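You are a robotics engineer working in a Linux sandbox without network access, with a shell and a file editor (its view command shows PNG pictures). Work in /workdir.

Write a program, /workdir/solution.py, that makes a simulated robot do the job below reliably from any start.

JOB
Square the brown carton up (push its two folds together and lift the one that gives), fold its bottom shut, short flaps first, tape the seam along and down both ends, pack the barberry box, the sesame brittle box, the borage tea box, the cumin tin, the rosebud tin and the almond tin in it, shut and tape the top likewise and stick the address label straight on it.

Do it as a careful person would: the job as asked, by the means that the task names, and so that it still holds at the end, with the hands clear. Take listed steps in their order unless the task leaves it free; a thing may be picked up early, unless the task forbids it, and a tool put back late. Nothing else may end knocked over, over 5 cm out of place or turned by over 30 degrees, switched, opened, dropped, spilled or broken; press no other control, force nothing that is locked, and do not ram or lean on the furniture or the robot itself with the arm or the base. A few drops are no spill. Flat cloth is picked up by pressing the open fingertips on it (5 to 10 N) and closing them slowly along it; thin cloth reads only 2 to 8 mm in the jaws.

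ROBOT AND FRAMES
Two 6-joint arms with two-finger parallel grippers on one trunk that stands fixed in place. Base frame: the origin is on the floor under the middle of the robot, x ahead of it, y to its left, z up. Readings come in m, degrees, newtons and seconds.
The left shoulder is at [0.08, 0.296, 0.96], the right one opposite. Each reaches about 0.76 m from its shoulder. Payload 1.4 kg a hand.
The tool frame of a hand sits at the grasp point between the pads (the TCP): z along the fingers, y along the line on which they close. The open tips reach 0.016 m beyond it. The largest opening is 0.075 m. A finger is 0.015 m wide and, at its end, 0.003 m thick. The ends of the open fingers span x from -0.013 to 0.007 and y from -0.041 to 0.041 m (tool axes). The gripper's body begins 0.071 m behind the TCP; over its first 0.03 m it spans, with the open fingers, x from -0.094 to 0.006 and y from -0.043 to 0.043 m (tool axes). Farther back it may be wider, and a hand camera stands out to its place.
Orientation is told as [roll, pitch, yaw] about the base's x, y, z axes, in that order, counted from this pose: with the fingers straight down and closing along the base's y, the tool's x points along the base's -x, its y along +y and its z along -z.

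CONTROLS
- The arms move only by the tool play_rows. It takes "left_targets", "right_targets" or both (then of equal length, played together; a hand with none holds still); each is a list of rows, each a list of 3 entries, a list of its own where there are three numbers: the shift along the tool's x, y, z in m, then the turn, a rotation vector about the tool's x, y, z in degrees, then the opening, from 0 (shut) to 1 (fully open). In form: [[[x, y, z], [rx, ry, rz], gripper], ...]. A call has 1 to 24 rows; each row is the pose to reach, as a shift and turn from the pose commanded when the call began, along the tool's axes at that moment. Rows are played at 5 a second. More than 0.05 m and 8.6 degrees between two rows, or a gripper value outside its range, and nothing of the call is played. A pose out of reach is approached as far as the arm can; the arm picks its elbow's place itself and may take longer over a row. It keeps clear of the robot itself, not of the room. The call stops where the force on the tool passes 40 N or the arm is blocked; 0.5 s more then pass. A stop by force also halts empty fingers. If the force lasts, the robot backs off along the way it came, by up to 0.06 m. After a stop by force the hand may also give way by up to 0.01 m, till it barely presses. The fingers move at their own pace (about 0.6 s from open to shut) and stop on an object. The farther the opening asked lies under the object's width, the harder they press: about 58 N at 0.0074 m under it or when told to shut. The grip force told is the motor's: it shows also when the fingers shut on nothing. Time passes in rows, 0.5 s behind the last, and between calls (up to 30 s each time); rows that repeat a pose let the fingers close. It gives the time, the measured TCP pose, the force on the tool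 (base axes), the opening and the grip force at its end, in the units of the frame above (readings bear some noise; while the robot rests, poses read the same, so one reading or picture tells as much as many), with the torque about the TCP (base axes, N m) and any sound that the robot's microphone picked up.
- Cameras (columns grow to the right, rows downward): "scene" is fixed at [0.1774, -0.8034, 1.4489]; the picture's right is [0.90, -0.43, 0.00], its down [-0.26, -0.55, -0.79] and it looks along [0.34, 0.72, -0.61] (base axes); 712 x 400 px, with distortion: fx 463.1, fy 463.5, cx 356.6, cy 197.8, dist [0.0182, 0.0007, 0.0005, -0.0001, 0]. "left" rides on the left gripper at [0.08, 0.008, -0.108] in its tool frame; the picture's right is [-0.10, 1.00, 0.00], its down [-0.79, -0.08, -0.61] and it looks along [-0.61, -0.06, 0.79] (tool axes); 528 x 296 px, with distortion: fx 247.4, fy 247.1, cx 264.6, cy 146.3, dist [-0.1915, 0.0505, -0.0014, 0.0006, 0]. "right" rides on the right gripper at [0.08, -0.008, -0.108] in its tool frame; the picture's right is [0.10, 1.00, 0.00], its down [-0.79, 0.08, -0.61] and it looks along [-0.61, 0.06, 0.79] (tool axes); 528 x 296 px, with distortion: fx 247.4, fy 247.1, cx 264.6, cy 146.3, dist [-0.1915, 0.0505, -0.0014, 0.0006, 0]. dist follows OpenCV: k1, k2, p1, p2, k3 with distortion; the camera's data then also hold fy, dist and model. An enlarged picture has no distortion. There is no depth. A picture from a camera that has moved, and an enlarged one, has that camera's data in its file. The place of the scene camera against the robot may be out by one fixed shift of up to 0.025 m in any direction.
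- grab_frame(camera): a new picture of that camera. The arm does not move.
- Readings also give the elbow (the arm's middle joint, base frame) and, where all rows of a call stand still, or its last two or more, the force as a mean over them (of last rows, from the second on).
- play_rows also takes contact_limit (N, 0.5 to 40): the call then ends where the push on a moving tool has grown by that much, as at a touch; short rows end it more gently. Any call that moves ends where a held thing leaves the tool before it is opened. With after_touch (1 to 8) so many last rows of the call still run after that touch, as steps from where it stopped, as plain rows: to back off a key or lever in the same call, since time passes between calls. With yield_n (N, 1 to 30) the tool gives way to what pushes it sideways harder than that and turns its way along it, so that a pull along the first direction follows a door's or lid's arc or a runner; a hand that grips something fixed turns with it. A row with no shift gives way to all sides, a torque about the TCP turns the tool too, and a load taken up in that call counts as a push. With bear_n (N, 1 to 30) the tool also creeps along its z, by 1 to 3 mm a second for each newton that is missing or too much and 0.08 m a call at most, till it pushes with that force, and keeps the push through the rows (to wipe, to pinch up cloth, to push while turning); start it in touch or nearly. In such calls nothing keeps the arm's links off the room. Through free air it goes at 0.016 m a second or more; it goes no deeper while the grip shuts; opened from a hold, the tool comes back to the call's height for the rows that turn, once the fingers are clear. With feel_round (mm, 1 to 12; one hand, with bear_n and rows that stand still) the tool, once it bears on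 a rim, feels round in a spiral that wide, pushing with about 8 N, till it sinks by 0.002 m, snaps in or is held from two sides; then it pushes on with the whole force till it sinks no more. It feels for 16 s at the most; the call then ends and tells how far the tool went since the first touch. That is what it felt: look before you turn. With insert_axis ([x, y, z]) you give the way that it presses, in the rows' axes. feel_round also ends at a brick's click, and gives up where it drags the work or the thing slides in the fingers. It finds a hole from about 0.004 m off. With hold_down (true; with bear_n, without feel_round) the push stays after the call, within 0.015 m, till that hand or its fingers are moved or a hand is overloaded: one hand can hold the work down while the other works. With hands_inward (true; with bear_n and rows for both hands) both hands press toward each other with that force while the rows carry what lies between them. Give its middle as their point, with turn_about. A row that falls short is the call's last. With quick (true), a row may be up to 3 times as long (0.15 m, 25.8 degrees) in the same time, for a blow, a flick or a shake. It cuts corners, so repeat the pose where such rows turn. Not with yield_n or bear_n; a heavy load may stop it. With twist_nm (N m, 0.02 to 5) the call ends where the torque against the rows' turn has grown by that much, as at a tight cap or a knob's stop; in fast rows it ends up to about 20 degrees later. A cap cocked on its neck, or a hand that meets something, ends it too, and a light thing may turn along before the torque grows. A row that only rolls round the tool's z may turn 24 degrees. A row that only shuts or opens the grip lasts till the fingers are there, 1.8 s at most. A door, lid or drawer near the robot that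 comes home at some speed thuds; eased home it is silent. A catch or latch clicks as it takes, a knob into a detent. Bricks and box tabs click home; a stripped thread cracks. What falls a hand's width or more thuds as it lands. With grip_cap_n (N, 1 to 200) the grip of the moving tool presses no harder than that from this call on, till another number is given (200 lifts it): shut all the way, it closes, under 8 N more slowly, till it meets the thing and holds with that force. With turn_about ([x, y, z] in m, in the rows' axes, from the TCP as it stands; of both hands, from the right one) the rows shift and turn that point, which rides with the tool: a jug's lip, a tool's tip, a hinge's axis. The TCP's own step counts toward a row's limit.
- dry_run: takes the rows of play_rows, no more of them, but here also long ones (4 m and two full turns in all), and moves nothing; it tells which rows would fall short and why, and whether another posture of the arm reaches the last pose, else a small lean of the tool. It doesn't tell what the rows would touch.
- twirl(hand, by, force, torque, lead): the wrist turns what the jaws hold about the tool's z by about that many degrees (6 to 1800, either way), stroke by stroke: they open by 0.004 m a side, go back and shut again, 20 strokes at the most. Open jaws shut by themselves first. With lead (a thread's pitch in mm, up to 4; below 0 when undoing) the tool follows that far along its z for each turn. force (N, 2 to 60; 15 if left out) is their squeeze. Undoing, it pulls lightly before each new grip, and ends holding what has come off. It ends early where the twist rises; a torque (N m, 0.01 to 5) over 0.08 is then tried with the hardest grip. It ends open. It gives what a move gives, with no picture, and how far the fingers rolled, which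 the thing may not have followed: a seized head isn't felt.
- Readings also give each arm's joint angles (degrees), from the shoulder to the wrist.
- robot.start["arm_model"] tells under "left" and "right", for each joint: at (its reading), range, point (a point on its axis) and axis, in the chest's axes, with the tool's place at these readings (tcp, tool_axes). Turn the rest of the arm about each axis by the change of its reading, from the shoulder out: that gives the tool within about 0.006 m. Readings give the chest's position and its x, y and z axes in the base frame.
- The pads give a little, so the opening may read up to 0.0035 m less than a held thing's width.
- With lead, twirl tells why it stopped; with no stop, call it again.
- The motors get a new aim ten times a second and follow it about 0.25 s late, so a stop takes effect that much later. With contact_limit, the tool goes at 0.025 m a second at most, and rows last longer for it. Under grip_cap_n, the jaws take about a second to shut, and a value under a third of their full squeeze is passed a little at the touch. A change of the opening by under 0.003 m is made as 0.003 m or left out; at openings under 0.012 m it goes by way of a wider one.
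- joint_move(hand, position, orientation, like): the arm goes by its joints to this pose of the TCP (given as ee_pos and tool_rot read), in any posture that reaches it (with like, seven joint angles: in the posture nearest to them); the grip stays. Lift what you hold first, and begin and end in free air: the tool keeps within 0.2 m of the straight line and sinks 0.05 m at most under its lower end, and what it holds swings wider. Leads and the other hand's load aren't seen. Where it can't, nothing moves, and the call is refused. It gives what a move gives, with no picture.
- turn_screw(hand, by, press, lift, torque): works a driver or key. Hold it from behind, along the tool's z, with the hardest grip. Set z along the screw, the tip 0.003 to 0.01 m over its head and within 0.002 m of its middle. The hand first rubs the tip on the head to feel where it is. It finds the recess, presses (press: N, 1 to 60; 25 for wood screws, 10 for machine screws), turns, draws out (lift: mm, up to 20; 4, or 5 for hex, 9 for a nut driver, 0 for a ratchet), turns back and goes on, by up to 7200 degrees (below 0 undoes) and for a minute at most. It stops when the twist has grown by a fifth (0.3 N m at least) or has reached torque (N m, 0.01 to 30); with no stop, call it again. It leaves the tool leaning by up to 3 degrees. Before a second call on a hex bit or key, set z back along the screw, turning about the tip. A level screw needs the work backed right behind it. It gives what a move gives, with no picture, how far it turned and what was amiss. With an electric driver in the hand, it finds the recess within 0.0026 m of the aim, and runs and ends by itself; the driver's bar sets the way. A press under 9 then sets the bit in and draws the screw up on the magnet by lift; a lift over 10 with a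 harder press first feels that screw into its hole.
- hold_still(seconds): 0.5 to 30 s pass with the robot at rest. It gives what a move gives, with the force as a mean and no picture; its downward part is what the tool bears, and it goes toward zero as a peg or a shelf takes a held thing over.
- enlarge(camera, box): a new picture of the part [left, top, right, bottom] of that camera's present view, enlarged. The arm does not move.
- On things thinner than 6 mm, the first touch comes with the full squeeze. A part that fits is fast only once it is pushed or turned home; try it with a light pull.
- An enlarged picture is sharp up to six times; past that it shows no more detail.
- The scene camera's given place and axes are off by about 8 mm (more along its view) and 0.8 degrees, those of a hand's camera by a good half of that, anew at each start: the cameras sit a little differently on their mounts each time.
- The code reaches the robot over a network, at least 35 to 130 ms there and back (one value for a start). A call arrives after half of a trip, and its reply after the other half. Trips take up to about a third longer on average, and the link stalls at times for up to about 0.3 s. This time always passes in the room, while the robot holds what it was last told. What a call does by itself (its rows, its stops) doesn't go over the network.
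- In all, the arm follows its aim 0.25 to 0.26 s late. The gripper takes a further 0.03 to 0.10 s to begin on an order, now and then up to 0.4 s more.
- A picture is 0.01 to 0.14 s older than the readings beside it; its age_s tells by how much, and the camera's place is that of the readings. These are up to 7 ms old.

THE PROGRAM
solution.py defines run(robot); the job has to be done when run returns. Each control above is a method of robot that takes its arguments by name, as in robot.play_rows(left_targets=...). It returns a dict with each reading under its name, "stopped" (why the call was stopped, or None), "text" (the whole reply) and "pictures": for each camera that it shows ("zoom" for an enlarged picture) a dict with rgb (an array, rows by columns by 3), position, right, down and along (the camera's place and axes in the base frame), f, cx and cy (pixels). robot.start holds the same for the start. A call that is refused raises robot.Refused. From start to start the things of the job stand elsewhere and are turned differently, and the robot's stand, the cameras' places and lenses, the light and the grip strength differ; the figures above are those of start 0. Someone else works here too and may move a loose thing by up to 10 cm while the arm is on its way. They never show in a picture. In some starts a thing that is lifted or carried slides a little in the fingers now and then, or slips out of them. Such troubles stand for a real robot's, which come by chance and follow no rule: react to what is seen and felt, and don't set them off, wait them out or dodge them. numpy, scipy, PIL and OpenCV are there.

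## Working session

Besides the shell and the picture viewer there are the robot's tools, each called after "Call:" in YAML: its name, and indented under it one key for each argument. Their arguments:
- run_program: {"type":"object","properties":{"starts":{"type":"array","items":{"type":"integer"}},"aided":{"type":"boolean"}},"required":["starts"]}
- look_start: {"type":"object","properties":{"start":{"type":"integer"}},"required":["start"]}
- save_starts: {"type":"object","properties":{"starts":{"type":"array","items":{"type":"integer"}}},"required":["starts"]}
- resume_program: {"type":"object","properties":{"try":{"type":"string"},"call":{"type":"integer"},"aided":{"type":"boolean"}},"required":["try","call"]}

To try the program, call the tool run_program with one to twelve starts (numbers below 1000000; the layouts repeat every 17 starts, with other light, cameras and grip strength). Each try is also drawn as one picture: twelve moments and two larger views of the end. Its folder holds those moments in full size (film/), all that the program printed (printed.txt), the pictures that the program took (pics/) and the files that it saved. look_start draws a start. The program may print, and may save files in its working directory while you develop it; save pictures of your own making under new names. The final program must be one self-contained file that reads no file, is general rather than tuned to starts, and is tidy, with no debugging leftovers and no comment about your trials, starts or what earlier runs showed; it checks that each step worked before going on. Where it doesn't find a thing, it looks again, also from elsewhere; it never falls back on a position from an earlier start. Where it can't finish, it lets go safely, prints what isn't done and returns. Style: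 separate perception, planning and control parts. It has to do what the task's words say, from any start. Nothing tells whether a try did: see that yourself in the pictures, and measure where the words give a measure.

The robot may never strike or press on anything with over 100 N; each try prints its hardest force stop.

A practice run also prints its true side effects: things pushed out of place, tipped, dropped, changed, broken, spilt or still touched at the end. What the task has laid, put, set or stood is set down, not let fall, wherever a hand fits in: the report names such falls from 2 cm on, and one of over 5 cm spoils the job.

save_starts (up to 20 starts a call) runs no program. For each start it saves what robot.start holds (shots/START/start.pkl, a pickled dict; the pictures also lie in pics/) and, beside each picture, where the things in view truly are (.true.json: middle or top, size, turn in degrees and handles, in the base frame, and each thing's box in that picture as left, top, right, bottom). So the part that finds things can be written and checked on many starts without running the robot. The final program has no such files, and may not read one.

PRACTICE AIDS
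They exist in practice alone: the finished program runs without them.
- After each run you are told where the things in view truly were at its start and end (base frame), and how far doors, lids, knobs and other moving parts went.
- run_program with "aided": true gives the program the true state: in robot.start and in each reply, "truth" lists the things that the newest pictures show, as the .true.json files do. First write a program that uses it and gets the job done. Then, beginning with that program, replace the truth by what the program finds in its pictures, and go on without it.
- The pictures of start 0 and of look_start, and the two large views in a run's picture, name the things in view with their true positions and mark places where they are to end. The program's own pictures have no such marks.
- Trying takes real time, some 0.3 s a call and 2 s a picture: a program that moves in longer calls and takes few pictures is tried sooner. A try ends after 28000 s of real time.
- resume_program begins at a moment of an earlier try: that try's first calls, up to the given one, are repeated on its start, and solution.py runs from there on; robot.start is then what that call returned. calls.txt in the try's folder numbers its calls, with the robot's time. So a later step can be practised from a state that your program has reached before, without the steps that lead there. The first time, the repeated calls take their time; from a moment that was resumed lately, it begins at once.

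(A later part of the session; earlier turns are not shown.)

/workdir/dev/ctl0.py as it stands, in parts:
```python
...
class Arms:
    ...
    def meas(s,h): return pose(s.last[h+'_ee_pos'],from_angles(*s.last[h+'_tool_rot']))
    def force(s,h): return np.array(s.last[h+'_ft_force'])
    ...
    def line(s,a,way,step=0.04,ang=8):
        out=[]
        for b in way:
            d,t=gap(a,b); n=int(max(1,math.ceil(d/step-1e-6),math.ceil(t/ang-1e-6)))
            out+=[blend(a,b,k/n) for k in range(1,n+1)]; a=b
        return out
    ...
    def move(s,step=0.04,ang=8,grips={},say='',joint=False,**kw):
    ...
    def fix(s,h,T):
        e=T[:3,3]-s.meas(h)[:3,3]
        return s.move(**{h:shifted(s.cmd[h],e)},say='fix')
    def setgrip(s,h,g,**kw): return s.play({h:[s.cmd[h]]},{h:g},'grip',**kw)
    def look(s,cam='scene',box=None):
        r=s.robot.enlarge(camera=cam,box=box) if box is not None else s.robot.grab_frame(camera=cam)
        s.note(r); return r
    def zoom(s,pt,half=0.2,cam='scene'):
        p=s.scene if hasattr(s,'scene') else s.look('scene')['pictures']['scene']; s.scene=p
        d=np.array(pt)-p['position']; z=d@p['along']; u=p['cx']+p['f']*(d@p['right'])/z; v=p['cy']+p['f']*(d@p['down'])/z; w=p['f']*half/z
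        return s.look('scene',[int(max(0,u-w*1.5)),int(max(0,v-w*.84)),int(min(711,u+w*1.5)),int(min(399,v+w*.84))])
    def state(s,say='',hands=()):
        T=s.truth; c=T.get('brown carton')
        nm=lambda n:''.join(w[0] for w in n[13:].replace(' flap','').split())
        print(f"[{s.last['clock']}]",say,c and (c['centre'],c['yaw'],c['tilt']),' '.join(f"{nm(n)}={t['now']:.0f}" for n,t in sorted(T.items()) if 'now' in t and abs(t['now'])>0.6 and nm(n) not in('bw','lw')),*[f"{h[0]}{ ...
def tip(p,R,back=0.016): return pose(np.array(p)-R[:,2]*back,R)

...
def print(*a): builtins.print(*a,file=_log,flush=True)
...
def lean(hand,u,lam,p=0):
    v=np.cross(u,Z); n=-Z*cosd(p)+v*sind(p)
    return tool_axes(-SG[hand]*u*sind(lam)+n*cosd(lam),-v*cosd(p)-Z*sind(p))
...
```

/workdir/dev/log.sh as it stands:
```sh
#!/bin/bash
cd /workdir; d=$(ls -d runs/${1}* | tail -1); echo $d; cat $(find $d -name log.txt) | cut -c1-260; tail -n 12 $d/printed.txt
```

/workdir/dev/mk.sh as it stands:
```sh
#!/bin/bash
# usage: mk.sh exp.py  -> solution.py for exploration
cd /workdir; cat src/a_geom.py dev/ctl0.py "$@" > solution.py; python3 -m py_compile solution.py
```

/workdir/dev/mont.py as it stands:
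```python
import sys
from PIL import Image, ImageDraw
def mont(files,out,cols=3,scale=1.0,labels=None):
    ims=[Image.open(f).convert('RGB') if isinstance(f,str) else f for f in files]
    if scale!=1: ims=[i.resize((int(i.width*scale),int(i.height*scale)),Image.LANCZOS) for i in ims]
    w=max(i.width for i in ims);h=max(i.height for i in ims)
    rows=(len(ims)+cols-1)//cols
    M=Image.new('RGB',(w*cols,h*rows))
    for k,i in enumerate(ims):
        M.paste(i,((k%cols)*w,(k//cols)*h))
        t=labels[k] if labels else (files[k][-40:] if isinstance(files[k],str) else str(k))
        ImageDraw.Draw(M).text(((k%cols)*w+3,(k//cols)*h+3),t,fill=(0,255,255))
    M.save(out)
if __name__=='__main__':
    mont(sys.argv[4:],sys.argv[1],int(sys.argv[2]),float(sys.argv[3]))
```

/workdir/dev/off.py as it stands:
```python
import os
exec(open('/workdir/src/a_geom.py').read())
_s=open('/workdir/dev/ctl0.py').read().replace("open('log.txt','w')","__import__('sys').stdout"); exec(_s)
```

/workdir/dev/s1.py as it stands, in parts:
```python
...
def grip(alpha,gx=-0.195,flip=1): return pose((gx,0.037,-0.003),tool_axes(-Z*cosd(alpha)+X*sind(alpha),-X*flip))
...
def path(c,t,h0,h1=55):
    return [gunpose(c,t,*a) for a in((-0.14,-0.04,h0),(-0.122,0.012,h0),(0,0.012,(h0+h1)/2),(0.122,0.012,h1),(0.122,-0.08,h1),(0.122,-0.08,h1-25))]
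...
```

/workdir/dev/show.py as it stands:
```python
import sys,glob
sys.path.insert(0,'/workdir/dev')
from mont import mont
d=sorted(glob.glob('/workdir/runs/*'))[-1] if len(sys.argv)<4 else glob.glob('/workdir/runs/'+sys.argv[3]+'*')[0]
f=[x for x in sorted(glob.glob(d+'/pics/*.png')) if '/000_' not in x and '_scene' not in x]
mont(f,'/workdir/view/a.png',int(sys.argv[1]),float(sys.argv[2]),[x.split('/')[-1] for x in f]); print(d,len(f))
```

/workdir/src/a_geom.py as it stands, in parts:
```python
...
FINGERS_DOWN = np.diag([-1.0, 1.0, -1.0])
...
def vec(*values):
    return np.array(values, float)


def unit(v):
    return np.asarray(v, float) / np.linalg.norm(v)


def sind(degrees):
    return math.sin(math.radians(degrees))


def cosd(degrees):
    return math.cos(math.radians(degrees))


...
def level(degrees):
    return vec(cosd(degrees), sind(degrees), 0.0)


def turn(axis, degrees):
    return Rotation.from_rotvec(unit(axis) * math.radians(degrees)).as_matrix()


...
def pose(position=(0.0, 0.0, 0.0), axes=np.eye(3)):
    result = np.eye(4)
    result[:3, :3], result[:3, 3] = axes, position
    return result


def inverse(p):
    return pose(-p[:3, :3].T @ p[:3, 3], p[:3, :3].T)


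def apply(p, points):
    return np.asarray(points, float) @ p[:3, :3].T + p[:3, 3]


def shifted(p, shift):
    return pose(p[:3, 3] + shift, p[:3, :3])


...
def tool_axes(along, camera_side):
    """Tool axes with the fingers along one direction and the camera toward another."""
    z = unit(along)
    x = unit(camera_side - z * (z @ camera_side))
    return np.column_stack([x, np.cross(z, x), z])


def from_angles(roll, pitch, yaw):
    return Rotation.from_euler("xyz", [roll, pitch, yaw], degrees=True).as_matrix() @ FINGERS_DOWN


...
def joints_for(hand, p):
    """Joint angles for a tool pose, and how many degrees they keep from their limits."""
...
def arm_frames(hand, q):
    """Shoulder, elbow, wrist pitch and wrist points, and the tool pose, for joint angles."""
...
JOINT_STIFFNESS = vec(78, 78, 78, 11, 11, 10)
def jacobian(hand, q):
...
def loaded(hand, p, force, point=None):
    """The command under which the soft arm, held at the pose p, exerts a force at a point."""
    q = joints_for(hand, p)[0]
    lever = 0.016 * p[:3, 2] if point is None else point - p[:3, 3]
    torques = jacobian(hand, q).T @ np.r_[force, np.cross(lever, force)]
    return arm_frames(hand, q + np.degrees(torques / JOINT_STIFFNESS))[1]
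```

```bash
cd /workdir; cat > dev/e4.py <<'EOF'
def run(robot):
    A=Arms(robot)
    L=pose((0.42,0.12,0.95),tool_axes(unit(vec(0,-0.7,-0.7)),vec(0,1,-1)))
    A.move(right=pose((0.42,-0.2,0.88),from_angles(0,0,0)),joint=True)
    A.move(left=L,joint=True); p=A.look('left')['pictures']['left']; print(p['position'],p['along'],p['right'])
    out=[]
    for g in (1.0,0.0):
        for yaw in (0,-45,-90):
            A.move(right=pose((0.42,-0.2,0.88),from_angles(0,0,yaw)),joint=True,grips={'right':g})
            r=A.look('left',[134,0,394,296]); z=r['pictures']['zoom']; out.append((A.meas('right'),z))
    pickle.dump(out,open('hand.pkl','wb'))
EOF
python3 - <<'EOF'
exec(open('/workdir/dev/off.py').read())
L=pose((0.42,0.12,0.95),tool_axes(unit(vec(0,-0.7,-0.7)),vec(0,1,-1)))
print(joints_for('left',L))
for yaw in (0,-45,-90): print(joints_for('right',pose((0.42,-0.2,0.88),from_angles(0,0,yaw))))
EOF
dev/mk.sh dev/e4.py
```

```text
(array([-14.5308,  18.6859,  94.063 ,  53.1663, -43.1954,  69.8695]), np.float64(34.83368541673322))
(array([13.9027, 34.6761, 82.0312, 63.2927,  0.    , 13.9027]), np.float64(24.70733899436955))
(array([ 9.9891, 30.4485, 88.7131, 60.8384,  0.    , 54.9891]), np.float64(27.161566737098212))
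(array([ 8.8418, 23.5374, 99.0555, 57.4072,  0.    , 98.8418]), np.float64(19.158185439808335))
```

Call:
run_program:
  starts: [13]
  aided: true

```text
start 13: the program ran to its end; ended at 19 s after 15 calls; force stops 0; side effects: none; picture: runs/024_start13/film.png
truly, at the start (base frame, m): brown carton middle [0.398, 0.084, 0.742], turned -90.0 degrees; barberry box middle [0.627, 0.404, 0.758], turned -34.0 degrees; brown carton inside top [0.353, 0.084, 0.818], turned -90.0 degrees; sesame brittle box middle [0.387, 0.292, 0.755], turned 38.0 degrees; borage tea box middle [0.587, 0.266, 0.76], turned -62.0 degrees; cumin tin middle [0.424, 0.397, 0.759], turned -56.0 degrees; rosebud tin middle [0.282, 0.316, 0.76], turned 137.0 degrees; almond tin middle [0.305, 0.409, 0.76], turned -60.0 degrees; address label middle [0.558, -0.449, 0.815], turned -81.0 degrees; brown carton back bottom flap middle [0.308, -0.065, 0.751], turned to 0.0 degrees (shut 90.0, open 0.0); brown carton right bottom flap middle [0.311, -0.1, 0.744], turned to -0.0 degrees (shut 90.0, open 0.0); brown carton front bottom flap middle [0.309, 0.085, 0.742], turned to 0.0 degrees (shut 90.0, open 0.0); brown carton left bottom flap middle [0.313, 0.12, 0.748], turned to 0.0 degrees (shut 90.0, open 0.0); brown carton back wall middle [0.397, -0.066, 0.751], turned to 178.0 degrees (shut 90.0, open 0.0); brown carton right wall middle [0.396, -0.101, 0.744], turned to 2.0 degrees (shut 90.0, open 0.0); brown carton left wall middle [0.398, 0.119, 0.748], turned to 2.0 degrees (shut 90.0, open 0.0)
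truly, at the end (base frame, m): barberry box middle [0.627, 0.404, 0.758], turned -34.0 degrees; brown carton inside top [0.353, 0.084, 0.818], turned -90.0 degrees; sesame brittle box middle [0.387, 0.292, 0.755], turned 38.0 degrees; borage tea box middle [0.587, 0.266, 0.76], turned -62.0 degrees; cumin tin middle [0.424, 0.397, 0.759], turned -56.0 degrees; rosebud tin middle [0.282, 0.316, 0.76], turned 137.0 degrees; almond tin middle [0.305, 0.409, 0.76], turned -60.0 degrees; address label middle [0.558, -0.449, 0.815], turned -81.0 degrees; red tape gun middle [0.457, -0.279, 0.769], turned -1.0 degrees; brown carton right wall middle [0.396, -0.101, 0.744], turned to 2.0 degrees (shut 90.0, open 0.0); brown carton right top flap middle [0.481, -0.102, 0.744], turned to -0.0 degrees (shut 90.0, open 0.0); brown carton back wall middle [0.397, -0.066, 0.751], turned to 178.0 degrees (shut 90.0, open 0.0); brown carton back top flap middle [0.485, -0.066, 0.751], turned to 0.0 degrees (shut 90.0, open 0.0); brown carton right bottom flap middle [0.311, -0.1, 0.744], turned to -0.0 degrees (shut 90.0, open 0.0); brown carton left wall middle [0.398, 0.119, 0.748], turned to 2.0 degrees (shut 90.0, open 0.0); brown carton left top flap middle [0.483, 0.119, 0.748], turned to 0.0 degrees (shut 90.0, open 0.0)
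truly, parts that move: brown carton back bottom flap turns from 90 (shut) to 0 (open) degrees: 0 at the start, 0 to 0 on the way, 0 at the end; brown carton right bottom flap turns from 90 (shut) to 0 (open) degrees: -0 at the start, -0 to -0 on the way, -0 at the end; brown carton front bottom flap turns from 90 (shut) to 0 (open) degrees: 0 at the start, 0 to 0 on the way, 0 at the end; brown carton left bottom flap turns from 90 (shut) to 0 (open) degrees: 0 at the start, 0 to 0 on the way, 0 at the end; brown carton back wall turns from 90 (shut) to 0 (open) degrees: 178 at the start, 178 to 178 on the way, 178 at the end; brown carton right wall turns from 90 (shut) to 0 (open) degrees: 2 at the start, 2 to 2 on the way, 2 at the end; brown carton left wall turns from 90 (shut) to 0 (open) degrees: 2 at the start, 2 to 2 on the way, 2 at the end; brown carton right top flap turns from 90 (shut) to 0 (open) degrees: -0 at the start, -0 to -0 on the way, -0 at the end
```

```bash
cd /workdir; dev/log.sh | head -5; cat > /tmp/h.py <<'EOF'
exec(open('/workdir/dev/off.py').read())
import glob
from PIL import Image, ImageDraw
sys=__import__('sys'); sys.path.insert(0,'/workdir/dev')
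from mont import mont
out=pickle.load(open(glob.glob('/workdir/runs/024*/**/hand.pkl',recursive=True)[0],'rb'))
ims=[]
for T,z in out:
    im=Image.fromarray(np.asarray(z['rgb']).astype(np.uint8)); d=ImageDraw.Draw(im)
    def pr(p):
        e=np.array(p)-z['position']; w=e@z['along']; return (z['cx']+z['f']*(e@z['right'])/w, z['cy']+z['f']*(e@z['down'])/w)
    # grid in plane y=const through TCP
    for a in np.arange(-0.15,0.151,0.05):
        d.line([pr(T[:3,3]+vec(a,0,0)),pr(T[:3,3]+vec(a,0,0.3))],fill=(0,255,255))
    for b in np.arange(0,0.31,0.05):
        d.line([pr(T[:3,3]+vec(-0.15,0,b)),pr(T[:3,3]+vec(0.15,0,b))],fill=(0,255,255))
    ims.append(im)
print(ims[0].size)
mont(ims,'/workdir/view/a.png',3,1.0,[str(i) for i in range(6)])
EOF
python3 /tmp/h.py
```

```text
runs/024_start13
[0.4255 0.2543 0.9715] [-0.0529 -0.9892 -0.1364] [ 0.9961 -0.0619  0.0633]
(528, 296)
```

View /workdir/view/a.png

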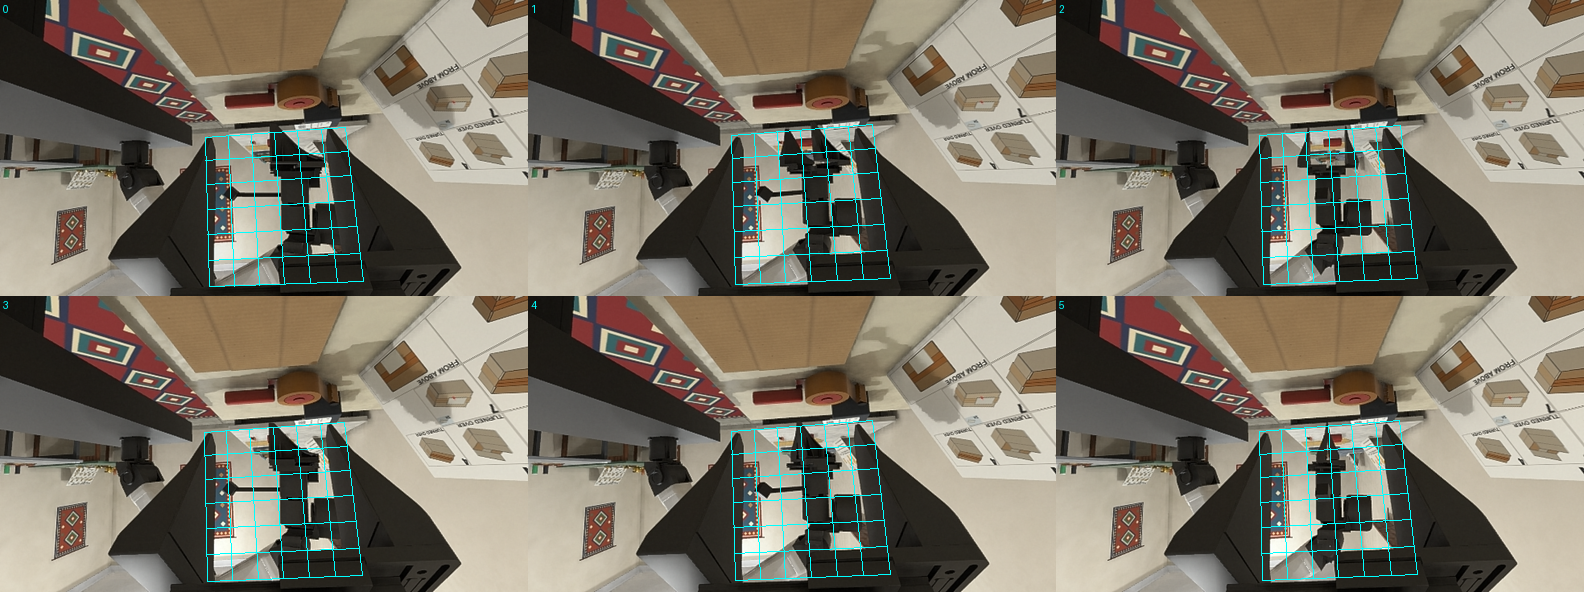

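```bash
cd /workdir; sed -i 's/\[134,0,394,296\]/[195,118,365,213]/' dev/e4.py; dev/mk.sh dev/e4.py
```

```text
(no output)
```

Call:
run_program:
  starts: [13]

```text
start 13: the program ran to its end; ended at 18 s after 15 calls; force stops 0; side effects: none; picture: runs/025_start13/film.png
truly, at the start (base frame, m): brown carton middle [0.398, 0.084, 0.742], turned -90.0 degrees; barberry box middle [0.627, 0.404, 0.758], turned -34.0 degrees; brown carton inside top [0.353, 0.084, 0.818], turned -90.0 degrees; sesame brittle box middle [0.387, 0.292, 0.755], turned 38.0 degrees; borage tea box middle [0.587, 0.266, 0.76], turned -62.0 degrees; cumin tin middle [0.424, 0.397, 0.759], turned -56.0 degrees; rosebud tin middle [0.282, 0.316, 0.76], turned 137.0 degrees; almond tin middle [0.305, 0.409, 0.76], turned -60.0 degrees; address label middle [0.558, -0.449, 0.815], turned -81.0 degrees; brown carton back bottom flap middle [0.308, -0.065, 0.751], turned to 0.0 degrees (shut 90.0, open 0.0); brown carton right bottom flap middle [0.311, -0.1, 0.744], turned to -0.0 degrees (shut 90.0, open 0.0); brown carton front bottom flap middle [0.309, 0.085, 0.742], turned to 0.0 degrees (shut 90.0, open 0.0); brown carton left bottom flap middle [0.313, 0.12, 0.748], turned to 0.0 degrees (shut 90.0, open 0.0); brown carton back wall middle [0.397, -0.066, 0.751], turned to 178.0 degrees (shut 90.0, open 0.0); brown carton right wall middle [0.396, -0.101, 0.744], turned to 2.0 degrees (shut 90.0, open 0.0); brown carton left wall middle [0.398, 0.119, 0.748], turned to 2.0 degrees (shut 90.0, open 0.0)
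truly, at the end (base frame, m): barberry box middle [0.627, 0.404, 0.758], turned -34.0 degrees; brown carton inside top [0.353, 0.084, 0.818], turned -90.0 degrees; sesame brittle box middle [0.387, 0.292, 0.755], turned 38.0 degrees; borage tea box middle [0.587, 0.266, 0.76], turned -62.0 degrees; cumin tin middle [0.424, 0.397, 0.759], turned -56.0 degrees; rosebud tin middle [0.282, 0.316, 0.76], turned 137.0 degrees; almond tin middle [0.305, 0.409, 0.76], turned -60.0 degrees; address label middle [0.558, -0.449, 0.815], turned -81.0 degrees; red tape gun middle [0.457, -0.279, 0.769], turned -1.0 degrees; brown carton right wall middle [0.396, -0.101, 0.744], turned to 2.0 degrees (shut 90.0, open 0.0); brown carton right top flap middle [0.481, -0.102, 0.744], turned to -0.0 degrees (shut 90.0, open 0.0); brown carton back wall middle [0.397, -0.066, 0.751], turned to 178.0 degrees (shut 90.0, open 0.0); brown carton back top flap middle [0.485, -0.066, 0.751], turned to 0.0 degrees (shut 90.0, open 0.0); brown carton right bottom flap middle [0.311, -0.1, 0.744], turned to -0.0 degrees (shut 90.0, open 0.0); brown carton left wall middle [0.398, 0.119, 0.748], turned to 2.0 degrees (shut 90.0, open 0.0); brown carton left top flap middle [0.483, 0.119, 0.748], turned to 0.0 degrees (shut 90.0, open 0.0)
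truly, parts that move: brown carton back bottom flap turns from 90 (shut) to 0 (open) degrees: 0 at the start, 0 to 0 on the way, 0 at the end; brown carton right bottom flap turns from 90 (shut) to 0 (open) degrees: -0 at the start, -0 to -0 on the way, -0 at the end; brown carton front bottom flap turns from 90 (shut) to 0 (open) degrees: 0 at the start, 0 to 0 on the way, 0 at the end; brown carton left bottom flap turns from 90 (shut) to 0 (open) degrees: 0 at the start, 0 to 0 on the way, 0 at the end; brown carton back wall turns from 90 (shut) to 0 (open) degrees: 178 at the start, 178 to 178 on the way, 178 at the end; brown carton right wall turns from 90 (shut) to 0 (open) degrees: 2 at the start, 2 to 2 on the way, 2 at the end; brown carton left wall turns from 90 (shut) to 0 (open) degrees: 2 at the start, 2 to 2 on the way, 2 at the end; brown carton right top flap turns from 90 (shut) to 0 (open) degrees: -0 at the start, -0 to -0 on the way, -0 at the end
```

```bash
cd /workdir; sed -i 's/024/025/; s/np.arange(-0.15,0.151,0.05)/np.arange(-0.1,0.101,0.05)/; s/ims.append(im)/ims.append(im.rotate(180))/' /tmp/h.py; python3 /tmp/h.py
```

```text
(528, 296)
```

View /workdir/view/a.png

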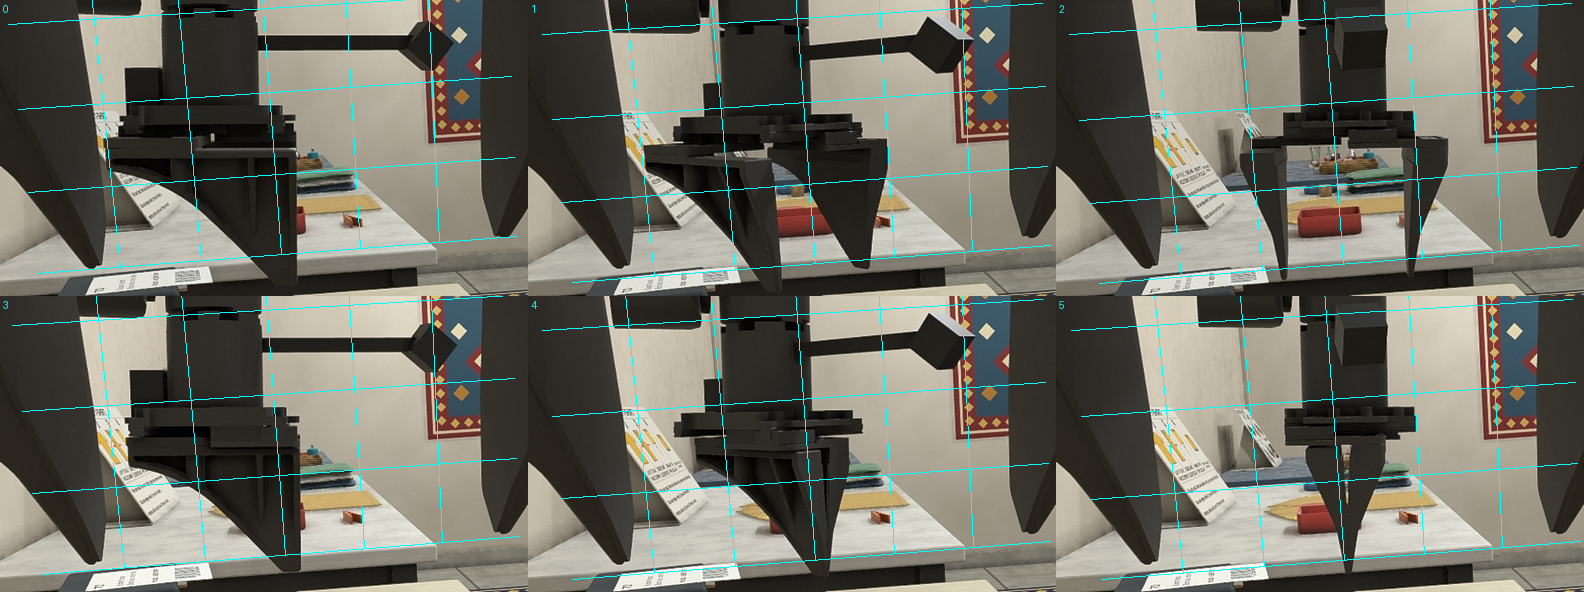

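```bash
cd /workdir
cat >> dev/ctl0.py <<'EOF'
def gunframe(t):
    R=turn(Z,t['yaw']); c=np.array(t['centre']); c[2]=0.77
    return pose(c-R@vec(-0.1425,0.0515,0),R)
def gungrip(flip,tau=0,gx=-0.185,gz=-0.002):
    return pose((gx,0.037,gz),tool_axes(-Z*cosd(tau)+X*sind(tau),X if flip else -X))
def gundown(P,H,psi):
    t=level(H); gx=-Z*cosd(psi)-t*sind(psi); gy=-t*cosd(psi)+Z*sind(psi)
    return pose(P,np.column_stack([gx,gy,np.cross(gx,gy)]))
EOF
cat > dev/g1.py <<'EOF'
def run(robot):
    A=Arms(robot); h='right'
    G=gunframe({'centre':[0.457,-0.279,0.769],'yaw':-1})
    N=gungrip(False,0,-0.215)
    A.move(right=shifted(G@N,Z*0.1),left=pose((0.3,0.35,0.95),FINGERS_DOWN),joint=True); A.look('right')
    A.move(right=G@N); A.fix(h,G@N); A.state('at',[h]); A.setgrip(h,0.0); print(A.last['right_grip_width'],A.last['right_grip_force'])
    A.look('right')
    A.move(right=shifted(G@N,Z*0.05)); A.last=robot.hold_still(seconds=0.5); A.state('lifted',[h]); print(A.last['right_wrist_torque'],A.last['right_tool_rot']); A.look('right'); print(A.truth.get('red tape gun'))
    G2=pose((0.44,-0.2,0.77),turn(Z,70))
    A.move(right=shifted(G2@N,Z*0.05)); A.move(right=G2@N,step=0.015); A.setgrip(h,1.0)
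    A.move(right=shifted(G2@N,Z*0.1)); A.look('right'); print(A.truth.get('red tape gun'))
    G2=gunframe(A.truth['red tape gun']); F=gungrip(True,10)
    A.move(right=shifted(G2@F,Z*0.1),joint=True); A.look('right')
    A.move(right=G2@F); A.fix(h,G2@F); A.setgrip(h,0.0); A.look('right')
    A.move(right=shifted(G2@F,Z*0.15))
    D=gundown(vec(0.48,-0.12,0.81),120,0)
    A.move(right=D@F,joint=True); A.last=robot.hold_still(seconds=0.5); A.state('down',[h]); A.look('right'); print(A.truth.get('red tape gun')); A.zoom(D[:3,3]+Z*0.05,0.2)
EOF
python3 - <<'EOF'
exec(open('/workdir/dev/off.py').read())
G=gunframe({'centre':[0.457,-0.279,0.769],'yaw':-1}); N=gungrip(False,0,-0.215); G2=pose((0.44,-0.2,0.77),turn(Z,70)); F=gungrip(True,10)
for n,T in (('n',G@N),('n2',G2@N),('f',G2@F),('f+',shifted(G2@F,Z*.15))): print(n,T[:3,3],*joints_for('right',T))
for H in (100,120,140,160):
  for P in ((0.48,-0.12,0.81),(0.48,-0.12,0.764),(0.42,0,0.764)):
    print(H,P,[round(joints_for('right',gundown(vec(*P),H,psi)@F)[1]) for psi in (-50,0,30,60)])
EOF
```

```text
n [ 0.3843 -0.2922  0.768 ] [  1.0889  36.3511 107.9503  35.6986   0.       2.0889] 52.301350727984556
n2 [ 0.3317 -0.3894  0.768 ] [ -9.5093  24.032  129.4445  26.5235   0.     -79.5093] 38.490693584796304
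f [ 0.342  -0.3612  0.768 ] [-26.6488  25.7283 130.2342  25.2071   9.9321  83.2496] 34.750439993843415
f+ [ 0.342  -0.3612  0.918 ] [-26.6488   6.0986 114.7422  60.3288   9.9321  83.2496] 27.67123510959638
100 (0.48, -0.12, 0.81) [13, 36, 47, 33]
100 (0.48, -0.12, 0.764) [2, 31, 37, 27]
100 (0.42, 0, 0.764) [-12, 37, 31, 20]
120 (0.48, -0.12, 0.81) [30, 39, 35, 20]
120 (0.48, -0.12, 0.764) [22, 35, 30, 9]
120 (0.42, 0, 0.764) [7, 34, 37, 25]
140 (0.48, -0.12, 0.81) [22, 45, 29, 10]
140 (0.48, -0.12, 0.764) [22, 44, 25, -7]
140 (0.42, 0, 0.764) [27, 39, 30, 8]
160 (0.48, -0.12, 0.81) [8, 23, 32, 6]
160 (0.48, -0.12, 0.764) [8, 23, 27, -17]
160 (0.42, 0, 0.764) [20, 42, 27, -7]
```

```bash
cd /workdir; dev/mk.sh dev/g1.py
```

```text
(no output)
```

Call:
run_program:
  starts: [13]
  aided: true

```text
start 13: the program ran to its end; ended at 32 s after 27 calls; force stops 0; side effects: pc gun is still touched; picture: runs/026_start13/film.png
truly, at the start (base frame, m): brown carton middle [0.398, 0.084, 0.742], turned -90.0 degrees; barberry box middle [0.627, 0.404, 0.758], turned -34.0 degrees; brown carton inside top [0.353, 0.084, 0.818], turned -90.0 degrees; sesame brittle box middle [0.387, 0.292, 0.755], turned 38.0 degrees; borage tea box middle [0.587, 0.266, 0.76], turned -62.0 degrees; cumin tin middle [0.424, 0.397, 0.759], turned -56.0 degrees; rosebud tin middle [0.282, 0.316, 0.76], turned 137.0 degrees; almond tin middle [0.305, 0.409, 0.76], turned -60.0 degrees; address label middle [0.558, -0.449, 0.815], turned -81.0 degrees; brown carton back bottom flap middle [0.308, -0.065, 0.751], turned to 0.0 degrees (shut 90.0, open 0.0); brown carton right bottom flap middle [0.311, -0.1, 0.744], turned to -0.0 degrees (shut 90.0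, open 0.0); brown carton front bottom flap middle [0.309, 0.085, 0.742], turned to 0.0 degrees (shut 90.0, open 0.0); brown carton left bottom flap middle [0.313, 0.12, 0.748], turned to 0.0 degrees (shut 90.0, open 0.0); brown carton back wall middle [0.397, -0.066, 0.751], turned to 178.0 degrees (shut 90.0, open 0.0); brown carton right wall middle [0.396, -0.101, 0.744], turned to 2.0 degrees (shut 90.0, open 0.0); brown carton left wall middle [0.398, 0.119, 0.748], turned to 2.0 degrees (shut 90.0, open 0.0)
truly, at the end (base frame, m): brown carton middle [0.398, 0.084, 0.742], turned -90.0 degrees; barberry box middle [0.627, 0.404, 0.758], turned -34.0 degrees; brown carton inside top [0.353, 0.084, 0.818], turned -90.0 degrees; sesame brittle box middle [0.387, 0.292, 0.755], turned 38.0 degrees; borage tea box middle [0.587, 0.266, 0.76], turned -62.0 degrees; cumin tin middle [0.424, 0.397, 0.759], turned -56.0 degrees; rosebud tin middle [0.282, 0.316, 0.76], turned 137.0 degrees; almond tin middle [0.305, 0.409, 0.76], turned -60.0 degrees; address label middle [0.558, -0.449, 0.815], turned -81.0 degrees; red tape gun middle [0.485, -0.17, 0.921], turned -173.0 degrees; brown carton right top flap middle [0.481, -0.102, 0.744], turned to -0.0 degrees (shut 90.0, open 0.0); brown carton back top flap middle [0.485, -0.066, 0.751], turned to 0.0 degrees (shut 90.0, open 0.0); brown carton right wall middle [0.396, -0.101, 0.744], turned to 2.0 degrees (shut 90.0, open 0.0); brown carton back wall middle [0.397, -0.066, 0.751], turned to 178.0 degrees (shut 90.0, open 0.0); brown carton right bottom flap middle [0.311, -0.1, 0.744], turned to -0.0 degrees (shut 90.0, open 0.0); brown carton back bottom flap middle [0.308, -0.065, 0.751], turned to 0.0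 degrees (shut 90.0, open 0.0)
truly, parts that move: brown carton back bottom flap turns from 90 (shut) to 0 (open) degrees: 0 at the start, 0 to 0 on the way, 0 at the end; brown carton right bottom flap turns from 90 (shut) to 0 (open) degrees: -0 at the start, -0 to -0 on the way, -0 at the end; brown carton front bottom flap turns from 90 (shut) to 0 (open) degrees: 0 at the start, 0 to 0 on the way, 0 at the end; brown carton left bottom flap turns from 90 (shut) to 0 (open) degrees: 0 at the start, 0 to 0 on the way, 0 at the end; brown carton back wall turns from 90 (shut) to 0 (open) degrees: 178 at the start, 178 to 178 on the way, 178 at the end; brown carton right wall turns from 90 (shut) to 0 (open) degrees: 2 at the start, 2 to 2 on the way, 2 at the end; brown carton left wall turns from 90 (shut) to 0 (open) degrees: 2 at the start, 2 to 2 on the way, 2 at the end; brown carton right top flap turns from 90 (shut) to 0 (open) degrees: -0 at the start, -0 to -0 on the way, -0 at the end
```

```bash
cd /workdir; dev/log.sh; python3 dev/show.py 3 1.0; tail -3 runs/026*/calls.txt
```

```text
runs/026_start13
[4.5] at ([0.398, 0.084, 0.742], -90.0, 0) rw=2 r[ 0.3846 -0.2924  0.7687] F[ 2.9  0.2 -0.7]
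0.0218 58.4
[7.9] lifted ([0.398, 0.084, 0.742], -90.0, 0) rw=2 r[ 0.3688 -0.2924  0.8073] F[-1.3 -0.8 -4.9]
[-0.08, 0.4, 0.01] [-0.4, 3.5, -0.8]
{'name': 'red tape gun', 'centre': [0.442, -0.277, 0.803], 'size': [0.307, 0.125, 0.058], 'yaw': -2.0, 'tilt': 4, 'foot_top_z': [0.763, 0.843], 'handles': [[0.349, -0.291, 0.809]]}
{'name': 'red tape gun', 'centre': [0.34, -0.314, 0.769], 'size': [0.307, 0.125, 0.058], 'yaw': 67.0, 'tilt': 0, 'foot_top_z': [0.74, 0.798], 'handles': [[0.32, -0.407, 0.769]]}
[31.8] down ([0.398, 0.084, 0.742], -90.0, 0) rw=2 r[ 0.4892 -0.1545  0.9591] F[ 0.4 -0.2 -4. ]
{'name': 'red tape gun', 'centre': [0.485, -0.17, 0.921], 'size': [0.307, 0.125, 0.058], 'yaw': -173.0, 'tilt': 85, 'foot_top_z': [0.763, 1.078], 'handles': [[0.486, -0.153, 1.014]]}
/workdir/runs/026_start13 8
25 31.9 s grab_frame
26 32.0 s grab_frame
27 32.1 s enlarge
```

View /workdir/view/a.png

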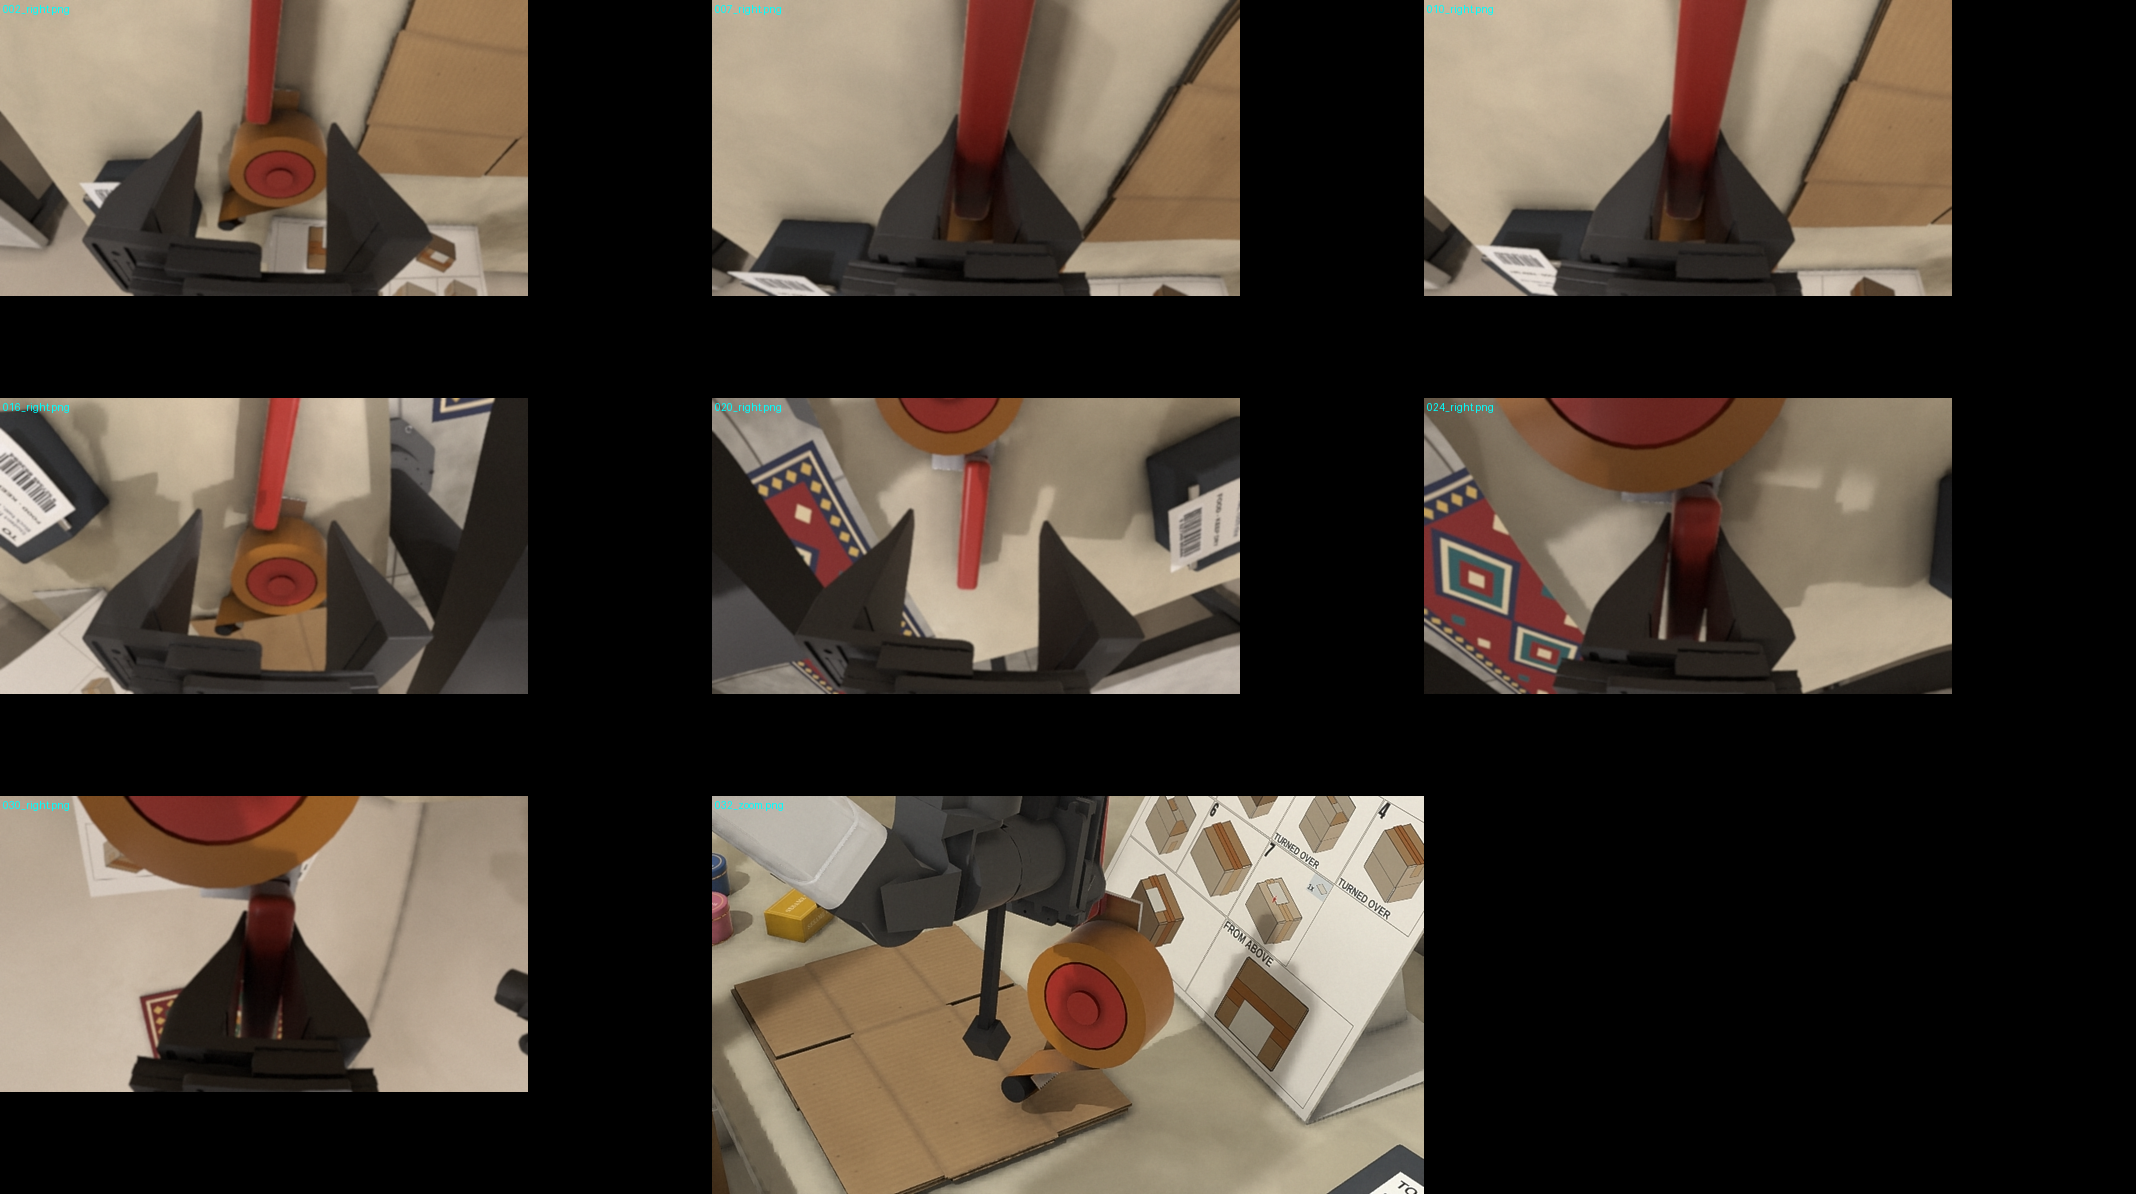

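```bash
cd /workdir; cat >> dev/ctl0.py <<'EOF'
def jcmd(h,T,loads):
    q=joints_for(h,T)[0]; w=np.zeros(6)
    for f,p in loads: w+=np.r_[f,np.cross(p-T[:3,3],f)]
    return arm_frames(h,q+np.degrees(jacobian(h,q).T@w/JOINT_STIFFNESS))[1]
GW=4.4; GC=vec(-0.125,0.045,0)
def guncmd(G,F,push=vec(0,0,0)): return jcmd('right',G@F,[(Z*GW,apply(G,GC)),(push,G[:3,3])])
def gunstate(A,F,say='',H=None):
    G=A.meas('right')@inverse(F); t=level(H) if H is not None else X
    print(f"[{A.last['clock']}] {say} roller{G[:3,3]} psi{math.degrees(math.atan2(-G[:3,0]@t,-G[2,0])):.1f} side{math.degrees(math.asin(G[2,2])):.1f} F{A.force('right')} M{A.last['right_wrist_torque']}",*[l for l in A.last['text'].split('\n') if not l.startswith(('left_','right_','chest','clock','left joints','right joints'))])
EOF
cat > dev/g2.py <<'EOF'
def run(robot):
    A=Arms(robot); h='right'; A.grip[h]=0.0; F=gungrip(True,10); H=120; t=level(H)
    P0=vec(0.48,-0.13,0.765)
    RL=lean('left',Y,20); TL=tip((0.37,0.15,0.75),RL)
    A.move(right=guncmd(gundown(P0+Z*0.04,H,0),F),left=shifted(TL,Z*0.05),grips={'left':0},joint=True); gunstate(A,F,'ff',H)
    A.move(left=loaded('left',TL,-Z*10))
    A.move(right=guncmd(gundown(P0+Z*0.01,H,0),F),step=0.01); gunstate(A,F,'near',H)
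    A.move(right=guncmd(gundown(P0,H,0),F,-Z*6),step=0.01); gunstate(A,F,'press',H)
    for s in (0.03,0.07,0.12):
        A.move(right=guncmd(gundown(P0+t*s,H,0),F,-Z*6),step=0.01); gunstate(A,F,s,H)
    A.zoom(P0+t*0.06+Z*0.03,0.1); print([n for n in A.truth if 'carton' not in n])
    for psi in (-25,-50,-60):
        A.move(right=guncmd(gundown(P0+t*s,H,psi),F,-Z*4),step=0.01,ang=4); gunstate(A,F,psi,H)
    A.zoom(P0+t*0.06+Z*0.03,0.1)
    A.move(right=guncmd(gundown(P0+t*(s+0.02)+Z*0.04,H,-50),F),step=0.01,ang=4); gunstate(A,F,'lift',H)
    A.zoom(P0+t*0.06+Z*0.03,0.1); print([n for n in A.truth if 'carton' not in n])
EOF
dev/mk.sh dev/g2.py
```

```text
(no output)
```

Call:
resume_program:
  try: "026_start13"
  call: 27
  aided: true

```text
start 13: the program ran to its end; ended at 51 s after 15 calls; force stops 0; side effects: pc carton left is still touched; pc gun is still touched; picture: runs/027_start13/film.png
truly, at the start (base frame, m): brown carton middle [0.398, 0.084, 0.742], turned -90.0 degrees; barberry box middle [0.627, 0.404, 0.758], turned -34.0 degrees; brown carton inside top [0.353, 0.084, 0.818], turned -90.0 degrees; sesame brittle box middle [0.387, 0.292, 0.755], turned 38.0 degrees; borage tea box middle [0.587, 0.266, 0.76], turned -62.0 degrees; cumin tin middle [0.424, 0.397, 0.759], turned -56.0 degrees; rosebud tin middle [0.282, 0.316, 0.76], turned 137.0 degrees; almond tin middle [0.305, 0.409, 0.76], turned -60.0 degrees; address label middle [0.558, -0.449, 0.815], turned -81.0 degrees; brown carton back bottom flap middle [0.308, -0.065, 0.751], turned to 0.0 degrees (shut 90.0, open 0.0); brown carton right bottom flap middle [0.311, -0.1, 0.744], turned to -0.0 degrees (shut 90.0, open 0.0); brown carton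 front bottom flap middle [0.309, 0.085, 0.742], turned to 0.0 degrees (shut 90.0, open 0.0); brown carton left bottom flap middle [0.313, 0.12, 0.748], turned to 0.0 degrees (shut 90.0, open 0.0); brown carton back wall middle [0.397, -0.066, 0.751], turned to 178.0 degrees (shut 90.0, open 0.0); brown carton right wall middle [0.396, -0.101, 0.744], turned to 2.0 degrees (shut 90.0, open 0.0); brown carton left wall middle [0.398, 0.119, 0.748], turned to 2.0 degrees (shut 90.0, open 0.0)
truly, at the end (base frame, m): brown carton middle [0.398, 0.084, 0.742], turned -90.0 degrees; barberry box middle [0.627, 0.404, 0.758], turned -34.0 degrees; brown carton inside top [0.353, 0.084, 0.818], turned -90.0 degrees; sesame brittle box middle [0.387, 0.292, 0.755], turned 38.0 degrees; borage tea box middle [0.587, 0.266, 0.76], turned -62.0 degrees; cumin tin middle [0.424, 0.397, 0.759], turned -56.0 degrees; rosebud tin middle [0.282, 0.316, 0.76], turned 137.0 degrees; almond tin middle [0.305, 0.409, 0.76], turned -60.0 degrees; address label middle [0.558, -0.449, 0.815], turned -81.0 degrees; brown carton left wall middle [0.398, 0.119, 0.748], turned to 2.0 degrees (shut 90.0, open 0.0); brown carton left bottom flap middle [0.313, 0.119, 0.748], turned to 0.0 degrees (shut 90.0, open 0.0); red tape gun middle [0.476, -0.126, 0.871], turned 117.0 degrees; brown carton front bottom flap middle [0.309, 0.084, 0.742], turned to 0.0 degrees (shut 90.0, open 0.0); brown carton left top flap middle [0.483, 0.118, 0.748], turned to 0.0 degrees (shut 90.0, open 0.0); brown carton front top flap middle [0.487, 0.083, 0.742], turned to -0.0 degrees (shut 90.0, open 0.0); brown carton right top flap middle [0.481, -0.102, 0.744], turned to -0.1 degrees (shut 90.0, open 0.0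)
truly, parts that move: brown carton back bottom flap turns from 90 (shut) to 0 (open) degrees: 0 at the start, 0 to 0 on the way, 0 at the end; brown carton right bottom flap turns from 90 (shut) to 0 (open) degrees: -0 at the start, -0 to -0 on the way, -0 at the end; brown carton front bottom flap turns from 90 (shut) to 0 (open) degrees: 0 at the start, 0 to 0 on the way, 0 at the end; brown carton left bottom flap turns from 90 (shut) to 0 (open) degrees: 0 at the start, 0 to 0 on the way, 0 at the end; brown carton back wall turns from 90 (shut) to 0 (open) degrees: 178 at the start, 178 to 178 on the way, 178 at the end; brown carton right wall turns from 90 (shut) to 0 (open) degrees: 2 at the start, 2 to 2 on the way, 2 at the end; brown carton left wall turns from 90 (shut) to 0 (open) degrees: 2 at the start, 2 to 2 on the way, 2 at the end; brown carton right top flap turns from 90 (shut) to 0 (open) degrees: -0 at the start, -0.1 to -0 on the way, -0.1 at the end
```

```bash
cd /workdir; dev/log.sh; python3 dev/show.py 2 0.8
```

```text
runs/027_start13
[34.1] ff roller[ 0.5043 -0.1213  0.8366] psi1.7 side-6.1 F[-0.1  0.4 -3.8] M[0.08, 0.13, -0.04]
[36.6] near roller[ 0.5096 -0.1203  0.8114] psi1.9 side-6.5 F[-1.  -0.1 -0.9] M[0.05, 0.19, 0.0]
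[38.6] press roller[ 0.4742 -0.1331  0.7583] psi0.5 side1.6 F[-2.3 -1.  -0.2] M[0.05, 0.22, 0.05]
[39.8] 0.03 roller[ 0.4675 -0.1112  0.7586] psi1.7 side0.8 F[ 0.6 -0.4 -2.5] M[0.01, 0.14, 0.05]
[41.2] 0.07 roller[ 0.4509 -0.0811  0.7584] psi2.7 side0.5 F[ 0.3 -1.  -2.6] M[0.05, 0.15, 0.04]
[42.9] 0.12 roller[ 0.4287 -0.0424  0.7586] psi3.9 side0.4 F[ 0.2 -0.4 -1.1] M[0.05, 0.14, 0.03]
['barberry box', 'sesame brittle box', 'borage tea box', 'cumin tin', 'rosebud tin', 'almond tin', 'address label', 'red tape gun']
[45.3] -25 roller[ 0.4322 -0.034   0.7611] psi-21.5 side-0.5 F[-1.9 -0.4 -2.3] M[-0.06, 0.07, -0.04]
[47.7] -50 roller[ 0.4509 -0.0267  0.7716] psi-45.0 side-4.3 F[-1.7  0.6 -2. ] M[-0.16, -0.02, -0.02]
  !! margin right -1.2178677883807723 [array([ -2.,  53., 131., -89.,  40.,  53.])]
[49.1]  r [ 0.5388 -0.1725  0.8712] err[23.3  8.8 38.9] 5.9d F[-2.7 -0.3  2.2] w0.0218  right hand out of reach, approached as far as the arm can: row 4 (row 4: joint 4 at its end (1 is at the shoulder); short by 0.009 m and 3.0 degrees)
[49.1] -60 roller[ 0.4594 -0.024   0.786 ] psi-51.9 side-6.4 F[-2.7 -0.3  2.2] M[-0.14, 0.19, -0.04] right hand out of reach, approached as far as the arm can: row 4 (row 4: joint 4 at its end (1 is at the shoulder); short by 0.009 m and 3.0 degrees)
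[51.2] lift roller[ 0.4141 -0.0073  0.8128] psi-49.4 side-2.3 F[ 0.9 -1.4 -5.8] M[-0.15, -0.14, 0.05]
['barberry box', 'sesame brittle box', 'borage tea box', 'cumin tin', 'rosebud tin', 'almond tin', 'address label', 'red tape gun']
/workdir/runs/027_start13 4
```

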